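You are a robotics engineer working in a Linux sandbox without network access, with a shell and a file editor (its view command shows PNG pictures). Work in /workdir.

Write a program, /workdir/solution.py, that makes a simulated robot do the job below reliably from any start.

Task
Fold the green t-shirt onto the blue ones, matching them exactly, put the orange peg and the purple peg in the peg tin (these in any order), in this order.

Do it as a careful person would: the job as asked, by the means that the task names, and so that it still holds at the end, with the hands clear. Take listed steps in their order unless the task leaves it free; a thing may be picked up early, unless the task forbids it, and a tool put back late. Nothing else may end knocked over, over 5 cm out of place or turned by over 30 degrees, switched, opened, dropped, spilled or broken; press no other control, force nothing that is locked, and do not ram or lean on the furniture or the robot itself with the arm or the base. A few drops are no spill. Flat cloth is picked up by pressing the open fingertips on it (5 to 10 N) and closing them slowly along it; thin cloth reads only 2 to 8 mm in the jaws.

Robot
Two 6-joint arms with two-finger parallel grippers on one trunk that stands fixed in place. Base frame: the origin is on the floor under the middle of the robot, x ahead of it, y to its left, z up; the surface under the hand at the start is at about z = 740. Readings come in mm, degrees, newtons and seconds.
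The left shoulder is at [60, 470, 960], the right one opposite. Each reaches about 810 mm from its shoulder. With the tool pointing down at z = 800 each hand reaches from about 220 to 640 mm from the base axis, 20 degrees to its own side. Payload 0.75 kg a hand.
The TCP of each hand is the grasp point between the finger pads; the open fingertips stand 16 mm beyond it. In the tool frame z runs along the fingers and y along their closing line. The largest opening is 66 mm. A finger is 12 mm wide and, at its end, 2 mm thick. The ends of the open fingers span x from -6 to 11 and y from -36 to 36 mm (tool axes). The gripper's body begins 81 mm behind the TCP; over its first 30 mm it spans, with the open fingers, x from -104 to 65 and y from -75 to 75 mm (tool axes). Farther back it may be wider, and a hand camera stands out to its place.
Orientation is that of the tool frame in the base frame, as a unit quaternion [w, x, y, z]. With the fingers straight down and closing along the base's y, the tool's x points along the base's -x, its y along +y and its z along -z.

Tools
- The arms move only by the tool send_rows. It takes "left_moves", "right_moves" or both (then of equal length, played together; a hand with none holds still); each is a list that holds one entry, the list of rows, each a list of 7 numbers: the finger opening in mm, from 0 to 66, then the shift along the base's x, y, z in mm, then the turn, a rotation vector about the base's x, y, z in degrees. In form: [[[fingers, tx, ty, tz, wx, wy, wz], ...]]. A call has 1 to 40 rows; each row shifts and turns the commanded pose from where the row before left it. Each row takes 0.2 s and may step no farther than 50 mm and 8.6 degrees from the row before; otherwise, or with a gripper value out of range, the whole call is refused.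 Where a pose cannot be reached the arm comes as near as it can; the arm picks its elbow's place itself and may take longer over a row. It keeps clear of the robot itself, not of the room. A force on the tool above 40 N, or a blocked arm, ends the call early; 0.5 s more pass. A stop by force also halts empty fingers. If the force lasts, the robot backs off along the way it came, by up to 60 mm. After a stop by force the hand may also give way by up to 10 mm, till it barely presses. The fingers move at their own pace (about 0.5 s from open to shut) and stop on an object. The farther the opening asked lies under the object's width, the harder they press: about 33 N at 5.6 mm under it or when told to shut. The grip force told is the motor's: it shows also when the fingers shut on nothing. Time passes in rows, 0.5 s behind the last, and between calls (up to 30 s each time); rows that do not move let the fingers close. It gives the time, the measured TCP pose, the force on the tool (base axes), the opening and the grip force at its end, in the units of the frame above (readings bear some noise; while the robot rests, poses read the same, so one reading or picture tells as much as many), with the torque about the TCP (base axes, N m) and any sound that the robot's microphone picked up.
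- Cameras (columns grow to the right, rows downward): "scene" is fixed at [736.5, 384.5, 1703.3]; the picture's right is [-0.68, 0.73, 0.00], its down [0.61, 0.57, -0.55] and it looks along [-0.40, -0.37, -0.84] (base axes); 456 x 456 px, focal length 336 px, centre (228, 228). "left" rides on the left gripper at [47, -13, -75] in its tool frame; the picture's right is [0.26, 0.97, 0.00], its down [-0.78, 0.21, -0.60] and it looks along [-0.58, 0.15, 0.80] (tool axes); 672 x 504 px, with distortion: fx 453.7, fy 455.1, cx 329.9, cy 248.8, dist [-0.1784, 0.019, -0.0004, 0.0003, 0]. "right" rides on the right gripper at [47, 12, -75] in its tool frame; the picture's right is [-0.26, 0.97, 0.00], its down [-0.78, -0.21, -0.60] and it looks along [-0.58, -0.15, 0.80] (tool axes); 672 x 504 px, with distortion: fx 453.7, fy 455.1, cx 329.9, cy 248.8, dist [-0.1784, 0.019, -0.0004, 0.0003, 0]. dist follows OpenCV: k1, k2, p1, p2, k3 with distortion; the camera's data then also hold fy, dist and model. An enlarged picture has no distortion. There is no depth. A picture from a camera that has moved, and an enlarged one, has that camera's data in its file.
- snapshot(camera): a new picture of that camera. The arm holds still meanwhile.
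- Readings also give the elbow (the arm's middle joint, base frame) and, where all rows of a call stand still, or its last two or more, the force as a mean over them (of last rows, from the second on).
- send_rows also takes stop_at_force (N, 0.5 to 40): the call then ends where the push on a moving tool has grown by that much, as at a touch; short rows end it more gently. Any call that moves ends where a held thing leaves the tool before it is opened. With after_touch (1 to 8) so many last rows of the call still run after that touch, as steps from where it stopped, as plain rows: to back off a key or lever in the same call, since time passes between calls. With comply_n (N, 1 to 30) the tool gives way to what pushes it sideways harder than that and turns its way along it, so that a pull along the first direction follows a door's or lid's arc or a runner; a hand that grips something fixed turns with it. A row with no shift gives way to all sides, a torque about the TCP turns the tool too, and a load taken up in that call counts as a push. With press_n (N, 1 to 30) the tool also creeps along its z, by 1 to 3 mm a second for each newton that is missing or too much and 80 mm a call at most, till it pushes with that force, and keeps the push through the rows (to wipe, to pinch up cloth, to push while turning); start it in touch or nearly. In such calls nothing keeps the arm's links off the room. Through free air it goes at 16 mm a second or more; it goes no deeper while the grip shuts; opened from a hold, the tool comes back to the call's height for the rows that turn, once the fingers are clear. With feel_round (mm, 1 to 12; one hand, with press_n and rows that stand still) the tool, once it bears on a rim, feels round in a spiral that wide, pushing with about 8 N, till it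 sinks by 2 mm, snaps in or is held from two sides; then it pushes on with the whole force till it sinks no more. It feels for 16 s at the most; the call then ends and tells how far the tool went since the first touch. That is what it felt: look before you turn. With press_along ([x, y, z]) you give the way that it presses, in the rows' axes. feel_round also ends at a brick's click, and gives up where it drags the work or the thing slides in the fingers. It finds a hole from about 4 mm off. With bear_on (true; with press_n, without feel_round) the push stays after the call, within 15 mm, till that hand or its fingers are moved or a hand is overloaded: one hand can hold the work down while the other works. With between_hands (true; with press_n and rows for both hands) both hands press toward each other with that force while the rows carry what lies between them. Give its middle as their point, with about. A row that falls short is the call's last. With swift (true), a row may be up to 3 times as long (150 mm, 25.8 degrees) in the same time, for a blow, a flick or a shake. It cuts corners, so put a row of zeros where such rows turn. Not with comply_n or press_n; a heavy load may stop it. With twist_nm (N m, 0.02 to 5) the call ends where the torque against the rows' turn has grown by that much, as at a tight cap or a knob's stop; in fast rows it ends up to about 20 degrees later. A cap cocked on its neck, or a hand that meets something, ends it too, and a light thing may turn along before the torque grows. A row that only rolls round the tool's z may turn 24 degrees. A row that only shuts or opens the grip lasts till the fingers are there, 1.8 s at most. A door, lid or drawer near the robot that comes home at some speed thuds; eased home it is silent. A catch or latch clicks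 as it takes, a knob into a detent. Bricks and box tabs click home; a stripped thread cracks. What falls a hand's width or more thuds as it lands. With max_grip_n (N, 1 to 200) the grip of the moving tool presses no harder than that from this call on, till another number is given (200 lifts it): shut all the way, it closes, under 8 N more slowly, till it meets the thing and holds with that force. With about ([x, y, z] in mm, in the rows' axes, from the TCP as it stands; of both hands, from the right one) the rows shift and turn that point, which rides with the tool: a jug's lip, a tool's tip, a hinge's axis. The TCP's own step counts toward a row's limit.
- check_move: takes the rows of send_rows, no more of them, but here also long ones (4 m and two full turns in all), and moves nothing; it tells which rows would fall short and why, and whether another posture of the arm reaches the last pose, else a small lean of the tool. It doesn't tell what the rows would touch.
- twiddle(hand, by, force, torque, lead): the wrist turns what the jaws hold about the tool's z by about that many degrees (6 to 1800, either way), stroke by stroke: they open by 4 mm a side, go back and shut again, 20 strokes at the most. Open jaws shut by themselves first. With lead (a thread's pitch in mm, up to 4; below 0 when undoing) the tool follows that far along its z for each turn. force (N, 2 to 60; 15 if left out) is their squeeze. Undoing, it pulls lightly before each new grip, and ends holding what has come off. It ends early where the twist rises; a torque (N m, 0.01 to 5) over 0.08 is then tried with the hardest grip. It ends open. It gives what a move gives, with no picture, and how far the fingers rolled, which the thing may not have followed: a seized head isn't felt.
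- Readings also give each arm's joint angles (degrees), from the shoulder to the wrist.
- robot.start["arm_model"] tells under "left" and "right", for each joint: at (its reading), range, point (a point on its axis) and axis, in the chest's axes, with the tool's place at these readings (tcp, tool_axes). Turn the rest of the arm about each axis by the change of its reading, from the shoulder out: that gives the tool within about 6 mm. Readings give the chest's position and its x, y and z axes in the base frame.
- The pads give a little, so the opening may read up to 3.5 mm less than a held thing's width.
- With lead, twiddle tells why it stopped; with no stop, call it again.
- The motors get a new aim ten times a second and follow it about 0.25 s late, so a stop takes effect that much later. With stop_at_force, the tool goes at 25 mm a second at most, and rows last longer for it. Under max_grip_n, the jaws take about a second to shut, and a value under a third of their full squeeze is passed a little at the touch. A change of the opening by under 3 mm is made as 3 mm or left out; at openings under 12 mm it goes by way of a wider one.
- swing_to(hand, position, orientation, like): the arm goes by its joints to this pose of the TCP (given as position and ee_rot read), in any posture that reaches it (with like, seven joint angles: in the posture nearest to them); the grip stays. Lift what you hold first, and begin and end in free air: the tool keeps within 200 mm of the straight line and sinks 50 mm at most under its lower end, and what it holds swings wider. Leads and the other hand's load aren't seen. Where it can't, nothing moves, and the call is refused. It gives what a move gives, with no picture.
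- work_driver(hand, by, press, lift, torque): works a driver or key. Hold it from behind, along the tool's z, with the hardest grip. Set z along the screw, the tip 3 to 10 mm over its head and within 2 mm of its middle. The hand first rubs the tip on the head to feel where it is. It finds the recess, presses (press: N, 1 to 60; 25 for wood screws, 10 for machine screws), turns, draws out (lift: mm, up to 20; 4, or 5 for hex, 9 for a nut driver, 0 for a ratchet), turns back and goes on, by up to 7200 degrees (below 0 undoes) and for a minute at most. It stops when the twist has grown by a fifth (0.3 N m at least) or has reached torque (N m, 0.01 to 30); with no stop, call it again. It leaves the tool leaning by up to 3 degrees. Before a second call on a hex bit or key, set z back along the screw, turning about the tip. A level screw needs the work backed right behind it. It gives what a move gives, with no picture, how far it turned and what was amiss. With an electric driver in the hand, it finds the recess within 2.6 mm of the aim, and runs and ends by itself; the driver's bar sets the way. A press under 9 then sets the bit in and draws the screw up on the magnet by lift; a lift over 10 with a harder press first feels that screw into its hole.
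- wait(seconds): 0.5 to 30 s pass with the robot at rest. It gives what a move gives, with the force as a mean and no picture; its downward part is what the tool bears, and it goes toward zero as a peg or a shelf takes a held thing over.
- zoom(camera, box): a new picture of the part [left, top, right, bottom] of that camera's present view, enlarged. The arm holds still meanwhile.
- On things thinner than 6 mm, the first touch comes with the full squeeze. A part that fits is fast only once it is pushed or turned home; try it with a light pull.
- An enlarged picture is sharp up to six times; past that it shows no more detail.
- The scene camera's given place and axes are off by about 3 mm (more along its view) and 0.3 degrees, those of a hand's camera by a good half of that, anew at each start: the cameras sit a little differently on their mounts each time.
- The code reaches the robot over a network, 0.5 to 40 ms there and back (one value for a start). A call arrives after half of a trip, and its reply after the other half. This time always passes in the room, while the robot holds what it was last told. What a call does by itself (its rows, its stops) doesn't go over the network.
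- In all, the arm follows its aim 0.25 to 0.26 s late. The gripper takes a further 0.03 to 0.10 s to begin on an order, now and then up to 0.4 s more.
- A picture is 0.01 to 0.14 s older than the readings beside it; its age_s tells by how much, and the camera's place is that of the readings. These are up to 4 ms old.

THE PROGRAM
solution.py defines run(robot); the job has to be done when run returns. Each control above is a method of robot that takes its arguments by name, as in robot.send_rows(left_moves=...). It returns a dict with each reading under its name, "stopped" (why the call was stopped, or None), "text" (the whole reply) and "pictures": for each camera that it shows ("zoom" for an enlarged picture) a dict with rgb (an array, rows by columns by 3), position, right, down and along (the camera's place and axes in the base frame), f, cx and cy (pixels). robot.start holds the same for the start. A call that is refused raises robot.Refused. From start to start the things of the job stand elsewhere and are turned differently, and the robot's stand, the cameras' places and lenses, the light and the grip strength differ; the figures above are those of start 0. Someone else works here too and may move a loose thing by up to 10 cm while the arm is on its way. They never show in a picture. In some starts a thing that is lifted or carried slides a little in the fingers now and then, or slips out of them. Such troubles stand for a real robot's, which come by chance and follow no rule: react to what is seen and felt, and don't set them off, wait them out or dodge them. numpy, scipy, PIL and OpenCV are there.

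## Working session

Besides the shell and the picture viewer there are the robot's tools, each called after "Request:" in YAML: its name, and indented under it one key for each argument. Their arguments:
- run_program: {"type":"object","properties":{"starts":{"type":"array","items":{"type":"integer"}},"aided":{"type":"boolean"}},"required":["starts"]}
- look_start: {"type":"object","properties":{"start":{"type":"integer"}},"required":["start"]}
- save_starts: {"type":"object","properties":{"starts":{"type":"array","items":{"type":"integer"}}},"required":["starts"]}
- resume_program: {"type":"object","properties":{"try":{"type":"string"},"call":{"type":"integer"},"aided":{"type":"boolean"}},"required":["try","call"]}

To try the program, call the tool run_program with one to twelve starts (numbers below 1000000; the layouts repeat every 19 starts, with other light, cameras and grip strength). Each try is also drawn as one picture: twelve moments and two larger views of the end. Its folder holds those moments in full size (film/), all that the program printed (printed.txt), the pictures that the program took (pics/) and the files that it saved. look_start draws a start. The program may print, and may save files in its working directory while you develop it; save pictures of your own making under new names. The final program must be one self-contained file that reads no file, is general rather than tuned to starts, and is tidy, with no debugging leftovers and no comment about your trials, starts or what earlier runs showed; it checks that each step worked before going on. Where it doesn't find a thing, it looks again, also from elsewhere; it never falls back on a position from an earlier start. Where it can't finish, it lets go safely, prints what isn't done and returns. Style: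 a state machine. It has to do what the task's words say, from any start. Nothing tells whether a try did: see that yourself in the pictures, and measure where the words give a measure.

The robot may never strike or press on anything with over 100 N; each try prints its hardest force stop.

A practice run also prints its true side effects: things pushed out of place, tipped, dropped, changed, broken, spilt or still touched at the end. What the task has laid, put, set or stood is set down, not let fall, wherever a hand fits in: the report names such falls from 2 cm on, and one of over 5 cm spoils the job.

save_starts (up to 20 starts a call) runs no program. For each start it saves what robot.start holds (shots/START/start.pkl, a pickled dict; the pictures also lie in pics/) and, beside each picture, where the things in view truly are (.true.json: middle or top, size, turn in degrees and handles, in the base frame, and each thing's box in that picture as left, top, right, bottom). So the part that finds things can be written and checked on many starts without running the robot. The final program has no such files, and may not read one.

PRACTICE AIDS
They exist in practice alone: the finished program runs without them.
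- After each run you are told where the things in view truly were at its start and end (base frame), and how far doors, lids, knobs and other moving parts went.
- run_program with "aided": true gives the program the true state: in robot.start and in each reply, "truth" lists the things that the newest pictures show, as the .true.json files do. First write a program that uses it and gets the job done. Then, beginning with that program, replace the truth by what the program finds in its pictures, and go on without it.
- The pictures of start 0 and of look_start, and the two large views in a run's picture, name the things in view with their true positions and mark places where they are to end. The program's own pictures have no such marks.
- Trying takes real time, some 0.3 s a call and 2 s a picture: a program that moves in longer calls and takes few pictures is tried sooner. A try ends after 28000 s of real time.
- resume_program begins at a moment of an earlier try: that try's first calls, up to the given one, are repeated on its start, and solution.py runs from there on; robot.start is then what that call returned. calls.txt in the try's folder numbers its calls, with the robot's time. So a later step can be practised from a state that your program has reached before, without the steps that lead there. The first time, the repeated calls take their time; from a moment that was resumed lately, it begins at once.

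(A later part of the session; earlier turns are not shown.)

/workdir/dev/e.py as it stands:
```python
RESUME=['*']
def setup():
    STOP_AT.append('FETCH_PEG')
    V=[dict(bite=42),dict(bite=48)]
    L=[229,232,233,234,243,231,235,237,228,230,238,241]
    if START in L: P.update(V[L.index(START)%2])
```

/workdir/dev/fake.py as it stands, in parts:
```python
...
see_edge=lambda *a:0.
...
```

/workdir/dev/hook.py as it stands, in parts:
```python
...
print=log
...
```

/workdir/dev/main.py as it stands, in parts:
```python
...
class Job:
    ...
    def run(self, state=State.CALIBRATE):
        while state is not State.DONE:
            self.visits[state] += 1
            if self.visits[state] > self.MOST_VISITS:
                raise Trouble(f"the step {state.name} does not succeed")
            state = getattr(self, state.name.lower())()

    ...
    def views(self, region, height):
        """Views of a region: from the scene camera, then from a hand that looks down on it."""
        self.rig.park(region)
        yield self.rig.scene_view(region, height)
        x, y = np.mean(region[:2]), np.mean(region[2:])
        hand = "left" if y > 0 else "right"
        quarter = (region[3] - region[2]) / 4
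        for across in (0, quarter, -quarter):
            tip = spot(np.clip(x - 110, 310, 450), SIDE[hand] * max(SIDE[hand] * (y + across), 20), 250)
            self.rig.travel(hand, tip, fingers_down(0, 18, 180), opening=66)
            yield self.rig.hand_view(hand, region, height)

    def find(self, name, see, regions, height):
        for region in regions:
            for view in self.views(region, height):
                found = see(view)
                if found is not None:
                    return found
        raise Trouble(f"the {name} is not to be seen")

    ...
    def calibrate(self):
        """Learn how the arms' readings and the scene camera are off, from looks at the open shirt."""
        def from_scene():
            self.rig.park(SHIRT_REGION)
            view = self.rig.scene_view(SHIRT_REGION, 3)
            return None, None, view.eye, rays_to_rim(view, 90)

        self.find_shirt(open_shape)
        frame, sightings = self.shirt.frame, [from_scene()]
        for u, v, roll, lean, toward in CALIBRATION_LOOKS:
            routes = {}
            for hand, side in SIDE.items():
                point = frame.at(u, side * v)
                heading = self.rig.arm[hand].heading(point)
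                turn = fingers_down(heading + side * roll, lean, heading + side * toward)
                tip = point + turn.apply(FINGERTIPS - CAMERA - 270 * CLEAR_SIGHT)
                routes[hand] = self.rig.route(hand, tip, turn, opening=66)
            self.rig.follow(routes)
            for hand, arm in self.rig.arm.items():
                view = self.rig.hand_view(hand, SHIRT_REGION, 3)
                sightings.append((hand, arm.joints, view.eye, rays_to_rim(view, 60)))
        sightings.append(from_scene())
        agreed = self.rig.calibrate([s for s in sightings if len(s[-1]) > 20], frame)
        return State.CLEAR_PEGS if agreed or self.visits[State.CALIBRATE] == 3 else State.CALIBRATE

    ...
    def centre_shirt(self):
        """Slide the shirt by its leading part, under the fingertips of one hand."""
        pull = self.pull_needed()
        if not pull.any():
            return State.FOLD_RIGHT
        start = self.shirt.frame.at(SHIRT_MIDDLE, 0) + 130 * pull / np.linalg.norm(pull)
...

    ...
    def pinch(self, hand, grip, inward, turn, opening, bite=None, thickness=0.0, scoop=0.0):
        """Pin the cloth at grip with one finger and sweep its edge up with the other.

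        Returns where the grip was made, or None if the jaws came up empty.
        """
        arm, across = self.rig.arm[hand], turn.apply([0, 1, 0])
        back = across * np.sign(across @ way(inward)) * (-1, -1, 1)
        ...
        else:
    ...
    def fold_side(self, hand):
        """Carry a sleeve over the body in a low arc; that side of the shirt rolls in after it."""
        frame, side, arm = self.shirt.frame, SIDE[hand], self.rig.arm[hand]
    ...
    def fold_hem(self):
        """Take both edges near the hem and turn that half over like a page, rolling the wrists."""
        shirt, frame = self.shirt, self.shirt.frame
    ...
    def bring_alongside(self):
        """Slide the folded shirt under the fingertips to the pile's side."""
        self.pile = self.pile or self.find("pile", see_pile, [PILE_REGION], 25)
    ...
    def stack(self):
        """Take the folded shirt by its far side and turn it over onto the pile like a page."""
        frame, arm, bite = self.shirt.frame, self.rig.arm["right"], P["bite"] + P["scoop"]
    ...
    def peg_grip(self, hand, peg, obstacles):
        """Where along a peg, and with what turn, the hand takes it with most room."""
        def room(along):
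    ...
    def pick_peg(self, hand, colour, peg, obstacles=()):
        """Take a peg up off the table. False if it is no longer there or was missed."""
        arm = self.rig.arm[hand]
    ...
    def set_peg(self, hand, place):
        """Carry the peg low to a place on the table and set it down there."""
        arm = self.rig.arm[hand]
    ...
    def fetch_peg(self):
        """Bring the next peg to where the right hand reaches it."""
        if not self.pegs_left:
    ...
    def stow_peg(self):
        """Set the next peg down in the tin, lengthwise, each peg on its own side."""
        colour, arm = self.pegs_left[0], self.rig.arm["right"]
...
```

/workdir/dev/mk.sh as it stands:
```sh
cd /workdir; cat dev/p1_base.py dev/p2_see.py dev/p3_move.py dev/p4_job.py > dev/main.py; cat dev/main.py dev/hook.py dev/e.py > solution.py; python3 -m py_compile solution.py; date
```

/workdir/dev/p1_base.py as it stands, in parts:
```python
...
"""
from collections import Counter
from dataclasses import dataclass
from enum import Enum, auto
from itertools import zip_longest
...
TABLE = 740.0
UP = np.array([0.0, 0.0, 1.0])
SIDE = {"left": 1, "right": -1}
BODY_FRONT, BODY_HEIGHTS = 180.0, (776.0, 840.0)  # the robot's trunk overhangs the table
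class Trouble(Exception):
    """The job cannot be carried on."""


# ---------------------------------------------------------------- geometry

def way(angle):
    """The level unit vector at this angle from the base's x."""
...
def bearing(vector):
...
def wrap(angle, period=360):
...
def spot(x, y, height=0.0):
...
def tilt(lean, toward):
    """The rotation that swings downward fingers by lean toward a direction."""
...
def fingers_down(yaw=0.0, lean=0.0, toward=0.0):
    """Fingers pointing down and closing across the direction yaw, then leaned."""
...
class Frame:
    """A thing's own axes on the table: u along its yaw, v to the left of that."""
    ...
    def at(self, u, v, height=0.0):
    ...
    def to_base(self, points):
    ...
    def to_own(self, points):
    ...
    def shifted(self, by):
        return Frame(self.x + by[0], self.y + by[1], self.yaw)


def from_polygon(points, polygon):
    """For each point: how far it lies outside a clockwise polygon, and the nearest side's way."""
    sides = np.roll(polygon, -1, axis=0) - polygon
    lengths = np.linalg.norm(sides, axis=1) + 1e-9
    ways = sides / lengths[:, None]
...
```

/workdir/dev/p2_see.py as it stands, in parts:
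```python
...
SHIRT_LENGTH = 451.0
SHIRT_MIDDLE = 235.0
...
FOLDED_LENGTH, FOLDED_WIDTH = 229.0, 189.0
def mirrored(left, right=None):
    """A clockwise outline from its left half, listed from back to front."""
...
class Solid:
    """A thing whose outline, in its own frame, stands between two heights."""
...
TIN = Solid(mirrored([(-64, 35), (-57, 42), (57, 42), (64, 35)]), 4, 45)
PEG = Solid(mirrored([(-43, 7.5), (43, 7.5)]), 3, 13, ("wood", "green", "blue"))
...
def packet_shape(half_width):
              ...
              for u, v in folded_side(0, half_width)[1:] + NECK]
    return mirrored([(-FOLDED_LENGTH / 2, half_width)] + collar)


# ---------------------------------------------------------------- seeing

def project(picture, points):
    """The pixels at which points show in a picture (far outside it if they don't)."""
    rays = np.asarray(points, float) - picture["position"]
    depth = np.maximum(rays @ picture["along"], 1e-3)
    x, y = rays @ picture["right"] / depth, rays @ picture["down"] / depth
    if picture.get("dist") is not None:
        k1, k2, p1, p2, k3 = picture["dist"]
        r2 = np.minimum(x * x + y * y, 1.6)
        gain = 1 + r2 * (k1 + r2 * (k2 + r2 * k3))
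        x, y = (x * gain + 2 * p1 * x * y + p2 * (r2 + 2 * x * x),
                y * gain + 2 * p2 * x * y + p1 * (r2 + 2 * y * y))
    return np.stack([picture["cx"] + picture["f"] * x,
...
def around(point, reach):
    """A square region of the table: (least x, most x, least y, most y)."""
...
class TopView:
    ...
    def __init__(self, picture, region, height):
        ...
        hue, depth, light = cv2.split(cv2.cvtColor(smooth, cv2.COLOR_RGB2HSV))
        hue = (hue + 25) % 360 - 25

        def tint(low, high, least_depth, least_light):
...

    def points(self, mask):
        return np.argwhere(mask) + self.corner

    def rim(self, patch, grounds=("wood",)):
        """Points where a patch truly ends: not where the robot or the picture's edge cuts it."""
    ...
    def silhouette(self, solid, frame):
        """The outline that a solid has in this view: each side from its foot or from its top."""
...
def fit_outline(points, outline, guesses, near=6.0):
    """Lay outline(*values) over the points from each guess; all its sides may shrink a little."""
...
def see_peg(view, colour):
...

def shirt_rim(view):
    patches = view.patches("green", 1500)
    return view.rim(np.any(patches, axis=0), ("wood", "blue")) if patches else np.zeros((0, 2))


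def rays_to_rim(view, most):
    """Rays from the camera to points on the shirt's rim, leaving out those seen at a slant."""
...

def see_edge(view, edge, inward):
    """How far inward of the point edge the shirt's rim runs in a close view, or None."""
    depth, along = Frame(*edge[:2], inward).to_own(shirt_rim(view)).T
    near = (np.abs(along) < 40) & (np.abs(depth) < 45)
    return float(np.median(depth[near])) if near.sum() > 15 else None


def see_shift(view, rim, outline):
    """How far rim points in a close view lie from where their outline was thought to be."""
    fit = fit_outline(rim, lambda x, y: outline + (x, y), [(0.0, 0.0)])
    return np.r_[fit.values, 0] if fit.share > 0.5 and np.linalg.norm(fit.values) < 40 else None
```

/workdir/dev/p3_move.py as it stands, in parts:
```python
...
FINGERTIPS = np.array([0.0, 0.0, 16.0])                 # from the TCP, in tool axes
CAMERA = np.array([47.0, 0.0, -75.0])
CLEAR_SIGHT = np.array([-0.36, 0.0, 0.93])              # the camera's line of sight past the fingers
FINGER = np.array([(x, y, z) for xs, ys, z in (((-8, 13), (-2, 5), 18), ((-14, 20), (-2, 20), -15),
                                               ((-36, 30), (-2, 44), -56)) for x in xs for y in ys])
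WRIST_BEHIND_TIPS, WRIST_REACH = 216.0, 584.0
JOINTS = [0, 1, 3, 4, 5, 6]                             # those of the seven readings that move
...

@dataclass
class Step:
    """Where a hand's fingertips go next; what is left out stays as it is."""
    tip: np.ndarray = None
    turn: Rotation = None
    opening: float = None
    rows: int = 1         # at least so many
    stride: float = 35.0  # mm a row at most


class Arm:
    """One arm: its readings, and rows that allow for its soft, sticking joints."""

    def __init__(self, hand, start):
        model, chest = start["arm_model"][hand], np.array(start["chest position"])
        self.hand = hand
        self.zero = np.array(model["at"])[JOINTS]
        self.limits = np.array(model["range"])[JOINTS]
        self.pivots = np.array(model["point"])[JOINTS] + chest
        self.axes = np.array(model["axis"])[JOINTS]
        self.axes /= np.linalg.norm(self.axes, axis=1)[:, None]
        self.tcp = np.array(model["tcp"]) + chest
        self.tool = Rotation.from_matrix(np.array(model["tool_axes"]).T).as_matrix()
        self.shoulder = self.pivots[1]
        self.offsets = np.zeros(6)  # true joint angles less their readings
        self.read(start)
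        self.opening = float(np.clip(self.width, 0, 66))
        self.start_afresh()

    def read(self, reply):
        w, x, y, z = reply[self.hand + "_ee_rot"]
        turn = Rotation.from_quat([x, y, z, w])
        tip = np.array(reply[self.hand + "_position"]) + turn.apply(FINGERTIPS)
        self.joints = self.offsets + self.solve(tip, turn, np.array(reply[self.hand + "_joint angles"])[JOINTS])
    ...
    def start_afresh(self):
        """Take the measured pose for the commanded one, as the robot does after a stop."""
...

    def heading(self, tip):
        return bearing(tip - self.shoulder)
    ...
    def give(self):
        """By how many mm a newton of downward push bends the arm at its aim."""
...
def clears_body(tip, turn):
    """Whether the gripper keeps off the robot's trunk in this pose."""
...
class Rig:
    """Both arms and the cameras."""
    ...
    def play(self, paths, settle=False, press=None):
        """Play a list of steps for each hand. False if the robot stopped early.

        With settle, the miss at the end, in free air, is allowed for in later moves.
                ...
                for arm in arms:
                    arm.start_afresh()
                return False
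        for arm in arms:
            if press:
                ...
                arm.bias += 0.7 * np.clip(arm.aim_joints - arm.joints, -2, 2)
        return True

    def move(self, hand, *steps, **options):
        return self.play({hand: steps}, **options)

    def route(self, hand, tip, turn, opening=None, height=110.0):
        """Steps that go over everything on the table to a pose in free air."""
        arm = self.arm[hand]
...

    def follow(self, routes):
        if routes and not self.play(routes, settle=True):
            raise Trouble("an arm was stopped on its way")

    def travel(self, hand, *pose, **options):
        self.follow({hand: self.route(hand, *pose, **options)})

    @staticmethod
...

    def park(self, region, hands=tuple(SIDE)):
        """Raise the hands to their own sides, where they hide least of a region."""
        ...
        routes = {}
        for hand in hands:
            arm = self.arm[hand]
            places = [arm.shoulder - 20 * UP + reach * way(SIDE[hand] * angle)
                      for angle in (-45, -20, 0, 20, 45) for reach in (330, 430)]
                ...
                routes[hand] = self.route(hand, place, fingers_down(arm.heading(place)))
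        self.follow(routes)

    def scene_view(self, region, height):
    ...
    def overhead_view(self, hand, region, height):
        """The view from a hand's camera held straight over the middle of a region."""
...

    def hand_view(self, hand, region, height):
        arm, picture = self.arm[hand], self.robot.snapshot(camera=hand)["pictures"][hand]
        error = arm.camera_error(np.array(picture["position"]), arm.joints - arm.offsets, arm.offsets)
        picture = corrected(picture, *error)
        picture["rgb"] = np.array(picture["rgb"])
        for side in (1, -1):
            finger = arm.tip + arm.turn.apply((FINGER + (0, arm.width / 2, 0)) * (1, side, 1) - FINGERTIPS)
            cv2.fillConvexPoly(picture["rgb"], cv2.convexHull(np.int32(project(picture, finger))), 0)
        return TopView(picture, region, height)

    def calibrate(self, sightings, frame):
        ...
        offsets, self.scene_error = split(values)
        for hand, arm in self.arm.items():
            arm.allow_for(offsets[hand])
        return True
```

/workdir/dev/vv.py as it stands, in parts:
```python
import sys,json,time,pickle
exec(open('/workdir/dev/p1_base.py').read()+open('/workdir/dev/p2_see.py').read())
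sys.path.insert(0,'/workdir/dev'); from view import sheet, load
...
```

View /workdir/pics/v.png

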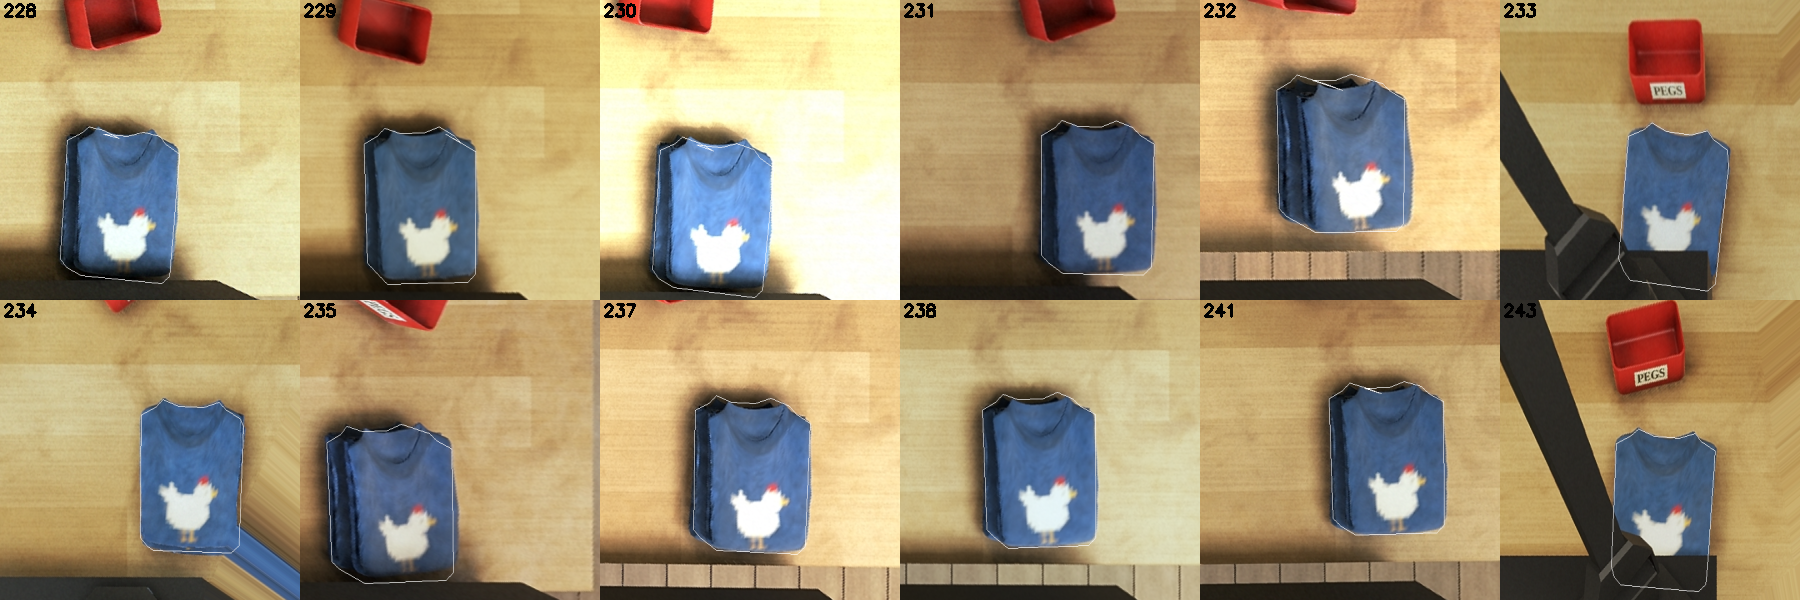

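```bash
cd /workdir; grep -h "SEE shift None\|SEE edge None" runs/02[4-9]_*/log.txt runs/030_*/log.txt | wc -l; grep -h "SEE shift\|SEE edge" runs/02[4-9]_*/log.txt runs/030_*/log.txt | wc -l
mkdir -p dev/old30; cp dev/p?_*.py dev/hook.py dev/fake.py dev/old30/
python3 - <<'E'
import re
def sub(f,a,b,n=1):
    s=open(f).read(); assert s.count(a)>=1,(f,a); open(f,'w').write(s.replace(a,b) if n==0 else s.replace(a,b,n))
f='dev/p1_base.py'
sub(f,'from collections import Counter\n','from collections import Counter\nfrom contextlib import suppress\n')
sub(f,'''    """The job cannot be carried on."""
''','''    """The job cannot be carried on."""


class Stopped(Exception):
    """A move ended early: the tool met something, or what it held slipped out."""
''')
sub(f,'''        return Frame(self.x + by[0], self.y + by[1], self.yaw)
''','''        return Frame(self.x + by[0], self.y + by[1], self.yaw)

    def near(self, other, gap, angle):
        """Whether another frame lies as this one does, end for end or not."""
        return (np.hypot(self.x - other.x, self.y - other.y) < gap
                and abs(wrap(self.yaw - other.yaw, 180)) < angle)
''')
sub(f,'''    return mirrored([(-FOLDED_LENGTH / 2, half_width)] + collar)
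''','''    return mirrored([(-FOLDED_LENGTH / 2, half_width)] + collar)


@dataclass
class Stage:
    """A stage of the folding: the outline, how many half widths it takes, its edges' heights."""
    shape: callable
    widths: int
    heights: tuple


OPEN = Stage(open_shape, 0, (2, 4))
ONE_SIDE = Stage(one_side_shape, 2, (3, 7))
STRIP = Stage(strip_shape, 2, (5, 13))
PACKET = Stage(packet_shape, 1, (6, 19))
''')
f='dev/p2_see.py'
sub(f,'''        hue = (hue + 25) % 360 - 25
''','''        self.hue = hue = (hue + 25) % 360 - 25
''')
sub(f,'''    def points(self, mask):
''','''    def all_patches(self, colour, least_area):
        return np.any([np.zeros(self.hue.shape, bool), *self.patches(colour, least_area)], axis=0)

    def points(self, mask):
''')
sub(f,'''def shirt_rim(view):
    patches = view.patches("green", 1500)
    return view.rim(np.any(patches, axis=0), ("wood", "blue")) if patches else np.zeros((0, 2))
''','''def see_tin_again(view, tin):
    """The tin's frame from the part of it that shows past the fingers, or None if it has gone."""
    fit = fit_outline(view.rim(view.all_patches("red", 120)),
                      lambda *v: view.silhouette(TIN, Frame(*v)), [(tin.x, tin.y, tin.yaw)], near=4.0)
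    return fit.frame if fit.share > 0.7 and fit.hold > 12 and fit.frame.near(tin, 25, 12) else None


def see_in_tin(view, tin, colour):
    """Whether a peg shows through the tin's mouth, in a view drawn at the height of its rim."""
    peg, red = view.colour[colour], view.colour["red"]
    if colour == "orange" and red.any():
        peg = peg & (view.hue > np.median(view.hue[red]) + 7)
    points = view.points(cv2.morphologyEx(np.uint8(peg), cv2.MORPH_OPEN, np.ones((3, 3))) > 0)
    return (np.abs(tin.to_own(points)) < TIN.size / 2 - 4).all(1).sum() > 120


def see_overhang(view, pile):
    """How far the green reaches past each of the pile's four edges, or None if it isn't on it."""
    patches = view.patches("green", 1500)
    points = pile.to_own(view.points(patches[0])) if patches else np.zeros((0, 2))
    half = np.array([FOLDED_LENGTH, FOLDED_WIDTH]) / 2
    if (np.abs(points) < half).all(1).sum() < half.prod():
        return None
    return np.r_[-half - points.min(0), points.max(0) - half]


def shirt_rim(view):
    return view.rim(view.all_patches("green", 1500), ("wood", "blue"))
''')
s=open(f).read(); a=s.index('@dataclass\nclass Shirt'); b=s.index('def see_edge')
s=s[:a]+'''@dataclass
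class Shirt:
    """The shirt as it lies: its stage, frame and half widths, and how much of its rim fits those."""
    stage: Stage
    frame: Frame
    widths: np.ndarray
    share: float

    def outline(self):
        return self.frame.to_base(self.stage.shape(*self.widths))

    def half_width(self, u):
        return float(np.interp(u, *self.stage.shape(*self.widths)[:2].T))


def see_shirt(view, stage):
    """The shirt, taken to be at this stage, or None if too little of it shows."""
    def outline(x, y, yaw, *widths):
        return view.silhouette(Solid(stage.shape(*widths), *stage.heights), Frame(x, y, yaw))

    points = shirt_rim(view)
    if len(points) < 180:
        return None
    widths = [FOLDED_WIDTH / 2] * stage.widths
    usual = stage.shape(*widths)
    centre = (usual.min(0) + usual.max(0)) / 2
    middle = (points.min(0) + points.max(0)) / 2
    guesses = [(*(middle - Frame(0, 0, yaw).to_base(centre)), yaw, *widths) for yaw in (-15, 0, 15)]
    fit = fit_outline(points, outline, guesses, near=8.0)
    return Shirt(stage, fit.frame, fit.values[3:], fit.share) if fit.hold > 40 else None


'''+s[b:]
open(f,'w').write(s)
f='dev/p3_move.py'
sub(f,'''WRIST_BEHIND_TIPS,''','''HELD_PEG = np.array([(x, y, z) for x in (-65, 65) for y in (-12, 12) for z in (-2, 22)])
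WRIST_BEHIND_TIPS,''')
sub(f,'''    def heading(self, tip):''','''    def holds(self, thinnest, thickest=30.0):
        return self.opening == 0 and thinnest < self.width < thickest

    def heading(self, tip):''')
sub(f,'''        """Play a list of steps for each hand. False if the robot stopped early.
''','''        """Play a list of steps for each hand.
''')
sub(f,'''                    arm.start_afresh()
                return False
''','''                    arm.start_afresh()
                raise Stopped(reply["stopped"])
''')
sub(f,'''-2, 2)
        return True

    def move(self, hand, *steps, **options):
        return self.play({hand: steps}, **options)
''','''-2, 2)

    def move(self, hand, *steps, **options):
        self.play({hand: steps}, **options)
''')
sub(f,'''    def follow(self, routes):
        if routes and not self.play(routes, settle=True):
            raise Trouble("an arm was stopped on its way")

    def travel(self, hand, *pose, **options):
        self.follow({hand: self.route(hand, *pose, **options)})
''','''    def travel(self, hand, *pose, **options):
        self.play({hand: self.route(hand, *pose, **options)}, settle=True)
''')
sub(f,'''    def park(self, region, hands=tuple(SIDE)):''','''    def park(self, region):''')
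sub(f,'''        for hand in hands:
            arm = self.arm[hand]
            places''','''        for hand, arm in self.arm.items():
            places''')
sub(f,'''        self.follow(routes)
''','''        if routes:
            self.play(routes, settle=True)
''')
sub(f,'''    def hand_view(self, hand, region, height):
''','''    def hand_view(self, hand, region, height):
        """The view from a hand's camera, with the fingers and what they hold blacked out."""
''')
sub(f,'''        for side in (1, -1):
            finger = arm.tip + arm.turn.apply((FINGER + (0, arm.width / 2, 0)) * (1, side, 1) - FINGERTIPS)
            cv2.fillConvexPoly(picture["rgb"], cv2.convexHull(np.int32(project(picture, finger))), 0)
''','''        fingers = [(FINGER + (0, arm.width / 2, 0)) * (1, side, 1) for side in (1, -1)]
        for part in fingers + [HELD_PEG] * (arm.opening == 0):
            pixels = project(picture, arm.tip + arm.turn.apply(part - FINGERTIPS))
            cv2.fillConvexPoly(picture["rgb"], cv2.convexHull(np.int32(pixels)), 0)
''')
E
cat > dev/p4_job.py <<'E'
# ---------------------------------------------------------------- the job

PEGS = ("orange", "purple")
SHIRT_REGION = (150, 760, -480, 320)
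STRIP_REGION = (160, 720, -480, 200)
PILE_REGION = (150, 600, -760, -220)
TIN_REGION = (360, 800, -700, -180)
PEG_REGIONS = ((150, 720, -160, 580), (150, 760, -720, -100))
# Looks at the open shirt: at which (u, v), with what roll and lean of the hand, leaning which way.
CALIBRATION_LOOKS = ((260, 170, -90, 35, -60), (360, 180, -45, 20, 30), (40, 150, 0, 50, -90),
                     (360, 180, 45, 20, 0), (360, 180, 45, 50, -60))

FOLDING_PLACES = ((208, -2), (204, 10), (202, 22))  # of the shirt: both hands reach every fold
SLEEVE_GRIPS = ((336, 228), (328, 223), (320, 218))  # (u, v) near a sleeve's end
SLEEVE_OPENING = 42.0
SIDE_CREASE = 95.0   # v of the side folds
HEM_CREASE = 212.0   # u about which the hem half turns
HEM_LANDING = -8.0   # v at which its middle is laid
STACK_BITE = 42.0    # how far in from its edge the folded shirt is taken
STACK_GRIP = 2.0     # and at which u
STACK_DRAW = 19.0    # how far it is drawn past its place, for the cloth that the turn takes up
STACK_SKEW = -2.0    # and turned, for the collar that trails
PILE_HEIGHT = 42.0
# The turn onto the pile: share of the way across, share of the arc's height, lean of the hand.
STACK_ARC = ((0.04, 0.4, -35), (0.16, 0.75, -30), (0.32, 0.95, -15), (0.5, 1, 0),
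             (0.66, 0.95, 15), (0.82, 0.72, 32))
CLOTH, BOTH_HALVES, PEG_WIDTH = 0.6, 6.3, 9.0  # the least that the jaws read on each

RELAY = spot(340, 0)          # both hands reach a peg that lies here
TIN_APPROACH = spot(520, -150)  # from here on the way to the tin is clear of the pile
PEG_CARRY = 38.0


class State(Enum):
    CALIBRATE = auto()
    INSPECT = auto()
    CLEAR_PEGS = auto()
    CENTRE_SHIRT = auto()
    FOLD_RIGHT = auto()
    FOLD_LEFT = auto()
    FOLD_HEM = auto()
    BRING_ALONGSIDE = auto()
    STACK = auto()
    CHECK_STACK = auto()
    FETCH_PEG = auto()
    STOW_PEG = auto()
    CHECK_TIN = auto()
    WITHDRAW = auto()
    DONE = auto()


AFTER_STAGE = ((OPEN, State.CLEAR_PEGS), (ONE_SIDE, State.FOLD_LEFT), (STRIP, State.FOLD_HEM),
               (PACKET, State.BRING_ALONGSIDE))
# Where the job is taken up after a move was stopped; from other states, at INSPECT.
AFTER_STOP = {State.CALIBRATE: State.CALIBRATE, State.STACK: State.CHECK_STACK,
              State.CHECK_STACK: State.CHECK_STACK, State.FETCH_PEG: State.FETCH_PEG,
              State.STOW_PEG: State.CHECK_TIN, State.CHECK_TIN: State.CHECK_TIN,
              State.WITHDRAW: State.WITHDRAW}
MOST_VISITS = {State.INSPECT: 30, State.CLEAR_PEGS: 20, State.CENTRE_SHIRT: 14,
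               State.BRING_ALONGSIDE: 12, State.FETCH_PEG: 30, State.STOW_PEG: 14,
               State.CHECK_TIN: 16}  # of other states, 5


class Job:
    """The state machine. Each state's method does one step and names the next state."""

    def __init__(self, robot):
        self.rig = Rig(robot)
        self.attempt = 0
        self.expected = [(OPEN, SHIRT_REGION)]  # stages the shirt may be at, the likeliest first
        self.shirt = self.pile = self.tin = self.doubted_tin = self.peg = None
        self.stacked = False
        self.pegs_left = list(PEGS)

    def run(self, state=State.CALIBRATE):
        visits = Counter()
        while state is not State.DONE:
            visits[state] += 1
            self.attempt = visits[state]
            if self.attempt > MOST_VISITS.get(state, 5):
                raise Trouble(f"the step {state.name} does not succeed")
            try:
                state = getattr(self, state.name.lower())()
            except Stopped:
                self.let_go()
                state = AFTER_STOP.get(state, State.INSPECT)

    def undone(self):
        shirt = [] if self.stacked else ["folding the green t-shirt neatly onto the blue ones"]
        return shirt + [f"putting the {colour} peg in the tin" for colour in self.pegs_left]

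    def let_go(self):
        """Set down what the hands hold, open them and lift them clear."""
        for hand, arm in self.rig.arm.items():
            with suppress(Stopped):
                if arm.holds(CLOTH):
                    self.rig.move(hand, Step(rows=25), press=3)
            with suppress(Stopped):
                self.rig.move(hand, Step(arm.tip, opening=max(arm.width, 22)), Step())
            with suppress(Stopped):
                rise = np.clip(TABLE + 130 - arm.aim[2], 0, 130)
                self.rig.move(hand, Step(arm.aim + 35 * arm.turn.apply([0, 0, -1]), stride=15),
                              Step(arm.aim + rise * UP + 35 * arm.turn.apply([0, 0, -1])))

    def withdraw(self):
        self.rig.park(TIN_REGION)
        return State.DONE

    # ---- finding things

    def views(self, region, height):
        """Views of a region: from the scene camera, then from a hand that looks down on it."""
        self.rig.park(region)
        yield self.rig.scene_view(region, height)
        x, y = np.mean(region[:2]), np.mean(region[2:])
        hand = "left" if y > 0 else "right"
        quarter = (region[3] - region[2]) / 4
        for across in (0, quarter, -quarter):
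            tip = spot(np.clip(x - 110, 310, 450), SIDE[hand] * max(SIDE[hand] * (y + across), 20), 250)
            self.rig.travel(hand, tip, fingers_down(0, 18, 180), opening=66)
            yield self.rig.hand_view(hand, region, height)

    def find(self, name, see, regions, height):
        for region in regions:
            for view in self.views(region, height):
                found = see(view)
                if found is not None:
                    return found
        raise Trouble(f"the {name} is not to be seen")

    def find_shirt(self, stage, region):
        return self.find("shirt", lambda view: see_shirt(view, stage), [region], np.mean(stage.heights))

    def find_peg(self, colour):
        return self.find(colour + " peg", lambda view: see_peg(view, colour), PEG_REGIONS, 8)

    def find_tin(self):
        """The tin, its u pointing to the robot's right."""
        tin = self.find("tin", see_tin, [TIN_REGION], 30)
        return Frame(tin.x, tin.y, wrap(tin.yaw + 70, 180) - 70)

    def calibrate(self):
        """Learn how the arms' readings and the scene camera are off, from looks at the open shirt."""
        def from_scene():
            self.rig.park(SHIRT_REGION)
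            view = self.rig.scene_view(SHIRT_REGION, 3)
            return None, None, view.eye, rays_to_rim(view, 90)

        frame = self.find_shirt(OPEN, SHIRT_REGION).frame
        sightings = [from_scene()]
        for u, v, roll, lean, toward in CALIBRATION_LOOKS:
            routes = {}
            for hand, side in SIDE.items():
                point = frame.at(u, side * v)
                heading = self.rig.arm[hand].heading(point)
                turn = fingers_down(heading + side * roll, lean, heading + side * toward)
                tip = point + turn.apply(FINGERTIPS - CAMERA - 270 * CLEAR_SIGHT)
                routes[hand] = self.rig.route(hand, tip, turn, opening=66)
            self.rig.play(routes, settle=True)
            for hand, arm in self.rig.arm.items():
                view = self.rig.hand_view(hand, SHIRT_REGION, 3)
                sightings.append((hand, arm.joints, view.eye, rays_to_rim(view, 60)))
        sightings.append(from_scene())
        agreed = self.rig.calibrate([s for s in sightings if len(s[-1]) > 20], frame)
        return State.INSPECT if agreed or self.attempt >= 3 else State.CALIBRATE

    def inspect(self):
        """See how far the folding has got, and go on from there."""
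        seen = []
        for stage, region in self.expected:
            seen.append(self.find_shirt(stage, region))
            if seen[-1].share > 0.92:
                break
        self.shirt = max(seen, key=lambda shirt: shirt.share)
        if self.shirt.share < 0.55 or np.any(self.shirt.widths > 140):
            raise Trouble("the shirt does not lie as it should")
        return next(state for stage, state in AFTER_STAGE if stage is self.shirt.stage)

    # ---- making room

    def room_by_tin(self, frame, grip=SLEEVE_GRIPS[0]):
        """How far the outer finger keeps from the tin's rim when it takes the right sleeve."""
        finger = [(grip[0] + u, -grip[1] - SLEEVE_OPENING - v) for u in (-18, 0, 18) for v in (0, 25)]
        return from_polygon(frame.to_base(finger), self.tin.to_base(TIN.outline))[0].min()

    def pull_needed(self):
        """The shift that brings the open shirt within reach of both hands and clear of the tin."""
        frame = self.shirt.frame
        for x, y in FOLDING_PLACES:
            pull = np.array([x - frame.x, y - frame.at(SLEEVE_GRIPS[0][0], 0)[1], 0])
            if self.room_by_tin(frame.shifted(pull)) > 15:
                break
        roomy = self.room_by_tin(frame, SLEEVE_GRIPS[-1]) > 10 or np.linalg.norm(pull) < 8
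        return np.zeros(3) if roomy and abs(pull[0]) < 13 and -16 < pull[1] < 16 else pull

    def room_for(self, peg):
        """How far a peg lies from where the shirt is pulled and its left sleeve taken."""
        pull = self.pull_needed()
        points = peg.to_base([(u, 0) for u in (-44, -22, 0, 22, 44)])
        gaps = [from_polygon(points, self.shirt.outline() + t * pull[:2])[0].min()
                for t in np.linspace(0, 1, 6)]
        u, v = SLEEVE_GRIPS[0]
        finger = self.shirt.frame.at(u, v + SLEEVE_OPENING + 4) + pull
        return min(*gaps, np.linalg.norm(points - finger[:2], axis=1).min() - 12)

    def clear_pegs(self):
        """Set aside a peg that lies in the way of the folding."""
        pegs = {colour: self.find_peg(colour) for colour in PEGS}
        self.tin = self.find_tin()
        for colour, peg in pegs.items():
            if self.room_for(peg) < 24:
                other = next(p for c, p in pegs.items() if c != colour)
                places = [Frame(x, y, peg.yaw) for x in range(300, 580, 30) for y in range(240, 540, 30)]
                places = [p for p in places if self.room_for(p) > 60 and not p.near(other, 125, 180)]
                place = min(places, key=lambda p: np.hypot(p.x - peg.x, p.y - peg.y))
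                if self.pick_peg("left", colour, peg, [self.shirt.outline(), other.to_base(PEG.outline)]):
                    self.set_peg("left", place.at(0, 0))
                return State.INSPECT
        return State.CENTRE_SHIRT

    def centre_shirt(self):
        """Slide the shirt by its leading part, under the fingertips of one hand."""
        pull = self.pull_needed()
        length = np.linalg.norm(pull)
        if length == 0 or (self.attempt > 4 and length < 30):
            return State.FOLD_RIGHT
        start = self.shirt.frame.at(SHIRT_MIDDLE, 0) + 130 * pull / length
        hand = "left" if start[1] > -70 else "right"
        arm = self.rig.arm[hand]
        self.rig.travel(hand, start + 45 * UP, fingers_down(arm.heading(start)), opening=50)
        self.touch_down(hand, start)
        self.rig.move(hand, Step(arm.aim + pull * (1 + 6 / length), stride=14), press=5)
        self.rig.move(hand, Step(np.r_[arm.tip[:2], TABLE + 60], stride=20))
        return State.INSPECT

    # ---- handling cloth

    def touch_down(self, hand, tip, force=6):
        self.rig.move(hand, Step(tip + 20 * UP, stride=20), Step(tip + 7 * UP, rows=2))
        self.rig.move(hand, Step(rows=5), press=force)

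    def pinch(self, hand, grip, inward, turn, opening, bite=None, thickness=0.0, least=CLOTH):
        """Pin the cloth at grip with one finger and sweep its edge up with the other.

        A close look first corrects the place: by the outline, or by the edge that lies bite outside.
        Returns where the grip was made, or None if the edge wasn't there or the jaws read too thin.
        """
        arm, across = self.rig.arm[hand], turn.apply([0, 1, 0])
        back = across * np.sign(across @ way(inward)) * (-1, -1, 1)
        hover = grip + back * opening / 2 + thickness / 2 * UP
        self.rig.travel(hand, hover + 65 * UP, turn, opening)
        self.rig.move(hand, Step(hover + 40 * UP, rows=2), settle=True)
        view = self.rig.hand_view(hand, around(hover, 65 + 1.25 * thickness), 5 + thickness / 3)
        shift = (see_shift(view, self.shirt.outline()) if bite is None
                 else see_edge(view, grip - bite * way(inward), inward))
        if shift is not None:
            grip = grip + shift
        elif self.attempt == 1:
            return None
        self.touch_down(hand, grip + back * opening / 2)
        closing = arm.aim + max(arm.push - 12, 0) * arm.give() * UP - back * (opening - 13) / 2
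        with suppress(Stopped):
            self.rig.move(hand, Step(closing, opening=13, rows=3),
                          Step(closing - 6.5 * back * (1, 1, 0), opening=0), Step(rows=2),
                          press=None if back[2] > 0.25 else 6)
        if arm.holds(least, 14):
            return grip
        self.rig.move(hand, Step(arm.tip + 2 * UP), Step(opening=25), Step())
        self.rig.move(hand, Step(arm.aim + (25 + thickness) * (UP - way(inward) / 2), stride=15),
                      Step(arm.aim + 90 * UP))
        return None

    def fold_side(self, hand, u, v):
        """Carry a sleeve over the body in a low arc; that side of the shirt rolls in after it."""
        frame, side, arm = self.shirt.frame, SIDE[hand], self.rig.arm[hand]
        inward, ahead = way(frame.yaw - side * 90), way(frame.yaw)
        grip = self.pinch(hand, frame.at(u, side * v), bearing(inward), fingers_down(frame.yaw),
                          SLEEVE_OPENING)
        if grip is None:
            return
        radius = v - SIDE_CREASE - 5
        arc = []
        for angle in np.radians(np.arange(22.5, 181, 22.5)):
            done = (1 - np.cos(angle)) / 2
            arc.append(Step(grip + (5 + 2 * radius * done) * inward + 20 * done ** 2 * ahead
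                            + (4 + 28 * done + radius / 2 * np.sin(angle)) * UP, stride=25))
        self.rig.move(hand, *arc)
        beyond = arm.aim + 22 * inward - 8 * ahead
        self.rig.move(hand, Step(opening=35), Step(), Step(beyond, stride=15),
                      Step(beyond + 70 * UP - 30 * way(arm.heading(beyond))))

    def fold_right(self):
        self.expected = [(ONE_SIDE, STRIP_REGION), (OPEN, SHIRT_REGION)]
        roomy = [grip for grip in SLEEVE_GRIPS if self.room_by_tin(self.shirt.frame, grip) > 10]
        self.fold_side("right", *(roomy[0] if roomy else SLEEVE_GRIPS[-1]))
        return State.INSPECT

    def fold_left(self):
        self.expected = [(STRIP, STRIP_REGION), (ONE_SIDE, SHIRT_REGION)]
        self.fold_side("left", *SLEEVE_GRIPS[0])
        return State.INSPECT

    def fold_hem(self):
        """Take both edges near the hem and turn that half over like a page, rolling the wrists."""
        frame = self.shirt.frame
        self.expected = [(PACKET, around(frame.at(SHIRT_LENGTH - FOLDED_LENGTH / 2, 0), 180)),
                         (STRIP, STRIP_REGION)]
        nearest = min(frame.at(0, v)[0] for v in (-70, 70))
        u = max(40, BODY_FRONT + 60 - nearest)
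        first_pitch = np.clip((BODY_FRONT + 90 - nearest - u) / 2, 0, 15)
        bite = 26 if self.attempt == 1 else 33

        def turn(hand, lean, done):
            pitch = first_pitch - (first_pitch + 12) * done
            return tilt(pitch, frame.yaw + 180) * fingers_down(
                frame.yaw + SIDE[hand] * (190 * done - 12), lean, frame.yaw - SIDE[hand] * 90)

        grips = {}
        for hand in ("right", "left"):
            inward = frame.yaw - SIDE[hand] * 90
            edge = frame.at(u, SIDE[hand] * self.shirt.half_width(u))
            grip = self.pinch(hand, edge + bite * way(inward), inward, turn(hand, 5, 0), bite + 21, bite)
            if grip is None:
                self.release_edges(grips)
                return State.INSPECT
            grips[hand] = grip - 5 * way(inward)
            self.rig.move(hand, Step(grips[hand] + 16 * UP + 6 * way(frame.yaw), turn(hand, 48, 0), rows=9))
        radius = HEM_CREASE - u
        astray = frame.to_own(sum(grips.values()) / 2)[1] - HEM_LANDING
        arcs = {hand: [] for hand in grips}
        for angle in range(15, 181, 15):
            done, rise = angle / 180, np.sin(np.radians(angle))
            shift = ((6 * (1 - done) + radius * (1 - np.cos(np.radians(angle)))) * way(frame.yaw)
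                     - astray * done * way(frame.yaw + 90) + (16 + 19 * done + 0.65 * radius * rise) * UP)
            for hand, grip in grips.items():
                arcs[hand].append(Step(grip + shift, turn(hand, 48 + 32 * rise, done)))
        try:
            self.rig.play(arcs)
        except Stopped:
            reached = np.argmin([np.linalg.norm(step.tip - self.rig.arm["right"].tip) for step in arcs["right"]])
            self.rig.play({hand: arc[reached::-1] for hand, arc in arcs.items()})
        self.release_edges(grips)
        return State.INSPECT

    def release_edges(self, hands):
        paths = {}
        for hand in hands:
            place, out = self.rig.arm[hand].aim, way(self.shirt.frame.yaw + SIDE[hand] * 85)
            paths[hand] = [Step(opening=24), Step(), Step(place + 45 * out + 18 * UP, stride=15),
                           Step(place + 80 * out + 90 * UP)]
        if paths:
            self.rig.play(paths)

    def bring_alongside(self):
        """Slide the folded shirt under the fingertips to the pile's side."""
        self.pile = self.find("pile", see_pile, [PILE_REGION], 25)
        frame, arm = self.shirt.frame, self.rig.arm["right"]
        start, goal = frame.at(0, 0), self.pile.at(0, FOLDED_WIDTH + 15)
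        goal[0] = max(goal[0], BODY_FRONT + FOLDED_LENGTH / 2 + 12)
        angle, length = self.pile.yaw - frame.yaw, np.linalg.norm(goal - start)
        self.expected = [(PACKET, around((start + goal) / 2, 180 + length / 2))]
        if length < 18 + 2 * self.attempt and abs(angle) < 5 + self.attempt:
            return State.STACK
        yaw = arm.heading(start) - angle / 2
        self.rig.travel("right", start + 70 * UP, fingers_down(yaw), opening=66)
        self.touch_down("right", start + 12 * UP, force=8)
        level, steps = (arm.aim[2] - TABLE) * UP, []
        end = goal + level + 12 * (goal - start) / length
        if start[0] > end[0] + 60:
            steps = [Step(spot(end[0] + 30, max(start[1] - 80, end[1])) + level, stride=15)]
        self.rig.move("right", *steps, Step(end, fingers_down(yaw + angle), stride=15), press=8)
        self.rig.move("right", Step(np.r_[arm.tip[:2], TABLE + 80], stride=20))
        self.expected = [(PACKET, around(goal, 180))]
        return State.INSPECT

    def stack(self):
        """Take the folded shirt by its far side and turn it over onto the pile like a page."""
        frame, pile, arm = self.shirt.frame, self.pile, self.rig.arm["right"]
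        half, bite = self.shirt.widths[0], STACK_BITE + 4 * min(self.attempt - 1, 2)
        grip = self.pinch("right", frame.at(STACK_GRIP, half - bite), frame.yaw - 90,
                          fingers_down(frame.yaw, 35, frame.yaw - 90), 66, bite, thickness=40,
                          least=BOTH_HALVES if self.attempt < 3 else CLOTH)
        if grip is None:
            return State.INSPECT
        off_trunk = np.clip(BODY_FRONT + FOLDED_LENGTH / 2 + 27 - pile.x, 0, 7)
        start = np.r_[pile.to_own(grip), 8]
        end = np.array([STACK_GRIP + off_trunk, -frame.to_own(grip)[1] - STACK_DRAW, PILE_HEIGHT + 26])
        path = []
        for done, rise, lean in STACK_ARC:
            top = 0.8 * (2 * half - bite) + 40 * (done - 0.5)
            place = start + (end - start) * (min(done / 0.66, 1), done, done * (1 - rise))
            path.append((place + rise * top * UP, STACK_SKEW * done, lean))
        path += [(end + (0, 18, 16), STACK_SKEW, 45), (end, STACK_SKEW, 50)]
        self.rig.move("right", *[Step(pile.at(*place), fingers_down(pile.yaw + skew, lean, pile.yaw + skew + 90),
                                      stride=16) for place, skew, lean in path])
        back = arm.aim_turn.apply([0, 0, -1])
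        self.rig.move("right", Step(opening=24), Step(), Step(arm.aim + 55 * back - 15 * UP, stride=15),
                      Step(arm.aim + 80 * back + 60 * UP))
        return State.CHECK_STACK

    def check_stack(self):
        view = self.rig.overhead_view("right", around(self.pile.at(0, 0), 190), 55)
        overhang = see_overhang(view, self.pile)
        if overhang is None:
            return State.INSPECT
        if np.abs(overhang).max() > 40:
            raise Trouble(f"the green shirt lies {np.abs(overhang).max():.0f} mm off an edge of the pile")
        self.stacked = True
        return State.FETCH_PEG

    # ---- handling pegs

    def peg_grip(self, hand, peg, obstacles):
        """Where along a peg, and with what turn, the hand takes it with most room."""
        def room(along):
            fingers = peg.to_base([(along, v) for v in (-24, 24)])
            gaps = [from_polygon(fingers, outline)[0].min() for outline in obstacles]
            return min(*gaps, peg.at(along, 0)[0] - BODY_FRONT - 35, 20) - abs(along) / 10

        tip = peg.at(max((0, -10, 10, -20, 20), key=room), 0, 3)
        heading = self.rig.arm[hand].heading(tip)
        yaw = heading + wrap(peg.yaw - heading, 180)
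        turns = [fingers_down(yaw, lean, 180) for lean in (0, 8, 16, 24)]
        return tip, next((turn for turn in turns if clears_body(tip, turn)), turns[-1])

    def pick_peg(self, hand, colour, peg, obstacles=()):
        """Take a peg up off the table. False if it is no longer there or was missed."""
        arm = self.rig.arm[hand]
        for _ in range(4):
            tip, turn = self.peg_grip(hand, peg, obstacles)
            self.rig.travel(hand, tip + 75 * UP, turn, opening=46)
            self.rig.move(hand, Step(tip + 50 * UP, rows=2), settle=True)
            expected, peg = peg, see_peg(self.rig.hand_view(hand, around(tip, 150), 8), colour)
            if peg is None:
                return False
            if peg.near(expected, 20, 15):
                break
        tip, turn = self.peg_grip(hand, peg, obstacles)
        self.rig.move(hand, Step(tip + 30 * UP, turn, rows=2))
        self.touch_down(hand, tip, force=3)
        tip[2] = arm.tip[2] + 4
        self.rig.move(hand, Step(tip, rows=2), Step(opening=22, rows=2), Step(opening=0), Step())
        if arm.holds(PEG_WIDTH):
            clear = np.r_[max(tip[0], BODY_FRONT + 90), tip[1:]]
            self.rig.move(hand, Step(tip + 12 * UP, rows=2), Step(clear + 12 * UP, stride=20),
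                          Step(clear + PEG_CARRY * UP, rows=2))
        if arm.holds(PEG_WIDTH):
            return True
        self.rig.move(hand, Step(opening=46), Step(arm.aim + 70 * UP))
        return False

    def set_peg(self, hand, place):
        """Carry the peg low to a place on the table and set it down there."""
        self.rig.move(hand, Step(place + PEG_CARRY * UP, stride=30), settle=True)
        if self.rig.arm[hand].holds(PEG_WIDTH):
            self.touch_down(hand, place + 5 * UP, force=3)
        self.release_peg(hand)

    def release_peg(self, hand):
        arm = self.rig.arm[hand]
        level = np.r_[arm.aim[:2], arm.tip[2]]
        self.rig.move(hand, Step(level), Step(opening=22), Step(level + 25 * UP, rows=2),
                      Step(level + 85 * UP, stride=30))

    def fetch_peg(self):
        """Bring the next peg to where the right hand reaches it."""
        pegs = {colour: self.find_peg(colour) for colour in self.pegs_left}
        reach = {colour: np.linalg.norm((peg.at(0, 0) - self.rig.arm["right"].shoulder)[:2])
                 for colour, peg in pegs.items()}
        self.pegs_left.sort(key=reach.get)
        colour, *others = self.pegs_left
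        self.peg = colour, pegs[colour], [pegs[other].to_base(PEG.outline) for other in others]
        if reach[colour] < 590 or pegs[colour].y < -60:
            return State.STOW_PEG
        if self.pick_peg("left", *self.peg):
            self.set_peg("left", RELAY)
        return State.FETCH_PEG

    def stow_peg(self):
        """Set the next peg down in the tin, lengthwise, each peg on its own side."""
        colour, peg, obstacles = self.peg
        arm, across = self.rig.arm["right"], 10 if len(self.pegs_left) > 1 else -10
        self.tin = tin = self.find_tin()
        if not self.pick_peg("right", colour, peg, obstacles + [tin.to_base(TIN.outline)]):
            return State.FETCH_PEG
        if arm.aim[1] > TIN_APPROACH[1]:
            self.rig.move("right", Step(TIN_APPROACH + PEG_CARRY * UP, stride=30))
        self.rig.travel("right", tin.at(-52, across, 72), fingers_down(tin.yaw), height=72)
        seen = see_tin_again(self.rig.hand_view("right", around(tin.at(0, 0), 130), TIN.high), tin)
        if seen is None and not (self.doubted_tin and self.doubted_tin.near(tin, 8, 5)):
            self.doubted_tin = tin
            return self.take_peg_back()
        self.tin = tin = seen or tin
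        self.rig.move("right", Step(tin.at(0, across, 76), fingers_down(tin.yaw), stride=20),
                      Step(tin.at(0, across, 60), rows=3), settle=True)
        self.rig.move("right", Step(rows=20), press=3)
        if arm.tip[2] > TABLE + 32:
            return self.take_peg_back()
        self.release_peg("right")
        return State.CHECK_TIN

    def take_peg_back(self):
        """Lay the peg down on the free table, to look again with empty hands."""
        self.rig.move("right", Step(np.r_[self.rig.arm["right"].aim[:2], TABLE + 76], stride=20),
                      Step(TIN_APPROACH + 76 * UP), Step(TIN_APPROACH + PEG_CARRY * UP))
        self.set_peg("right", TIN_APPROACH)
        return State.FETCH_PEG

    def check_tin(self):
        """Look into the tin, and count what is not seen in it as still to be put there."""
        for _ in range(2):
            self.rig.travel("right", self.tin.at(-55, 0, 150), fingers_down(self.tin.yaw), opening=66)
            view = self.rig.hand_view("right", around(self.tin.at(0, 0), 130), TIN.high)
            tin = see_tin_again(view, self.tin)
            if tin is not None:
                break
            self.tin = self.find_tin()
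        self.pegs_left = [colour for colour in PEGS if not see_in_tin(view, tin or self.tin, colour)]
        return State.FETCH_PEG if self.pegs_left else State.WITHDRAW


def run(robot):
    job = Job(robot)
    try:
        job.run()
    except (Trouble, robot.Refused) as trouble:
        with suppress(Trouble, robot.Refused):
            job.let_go()
        print(f"Stopped because {trouble}. Not done: {', '.join(job.undone()) or 'parking the hands'}.")
E
python3 - <<'E'
f='/workdir/dev/p2_see.py'
s=open(f).read(); a=s.index('def see_edge')
s=s[:a]+'''def see_edge(view, edge, inward):
    """The shift from the point edge to where the shirt's rim runs in a close view, or None."""
    depth, along = Frame(*edge[:2], inward).to_own(shirt_rim(view)).T
    near = (np.abs(along) < 40) & (np.abs(depth) < 45)
    return np.median(depth[near]) * way(inward) if near.sum() > 15 else None


def see_shift(view, outline):
    """The shift from the outline to where the shirt's rim runs in a close view, or None."""
    fit = fit_outline(shirt_rim(view), lambda x, y: outline + (x, y), [(0.0, 0.0)])
    return np.r_[fit.values, 0] if fit.share > 0.5 and np.linalg.norm(fit.values) < 40 else None


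'''
open(f,'w').write(s)
E
```

```text
19
274Traceback (most recent call last):
  File "<stdin>", line 21, in <module>
  File "<stdin>", line 3, in sub
AssertionError: ('dev/p1_base.py', '    return mirrored([(-FOLDED_LENGTH / 2, half_width)] + collar)\n')
```

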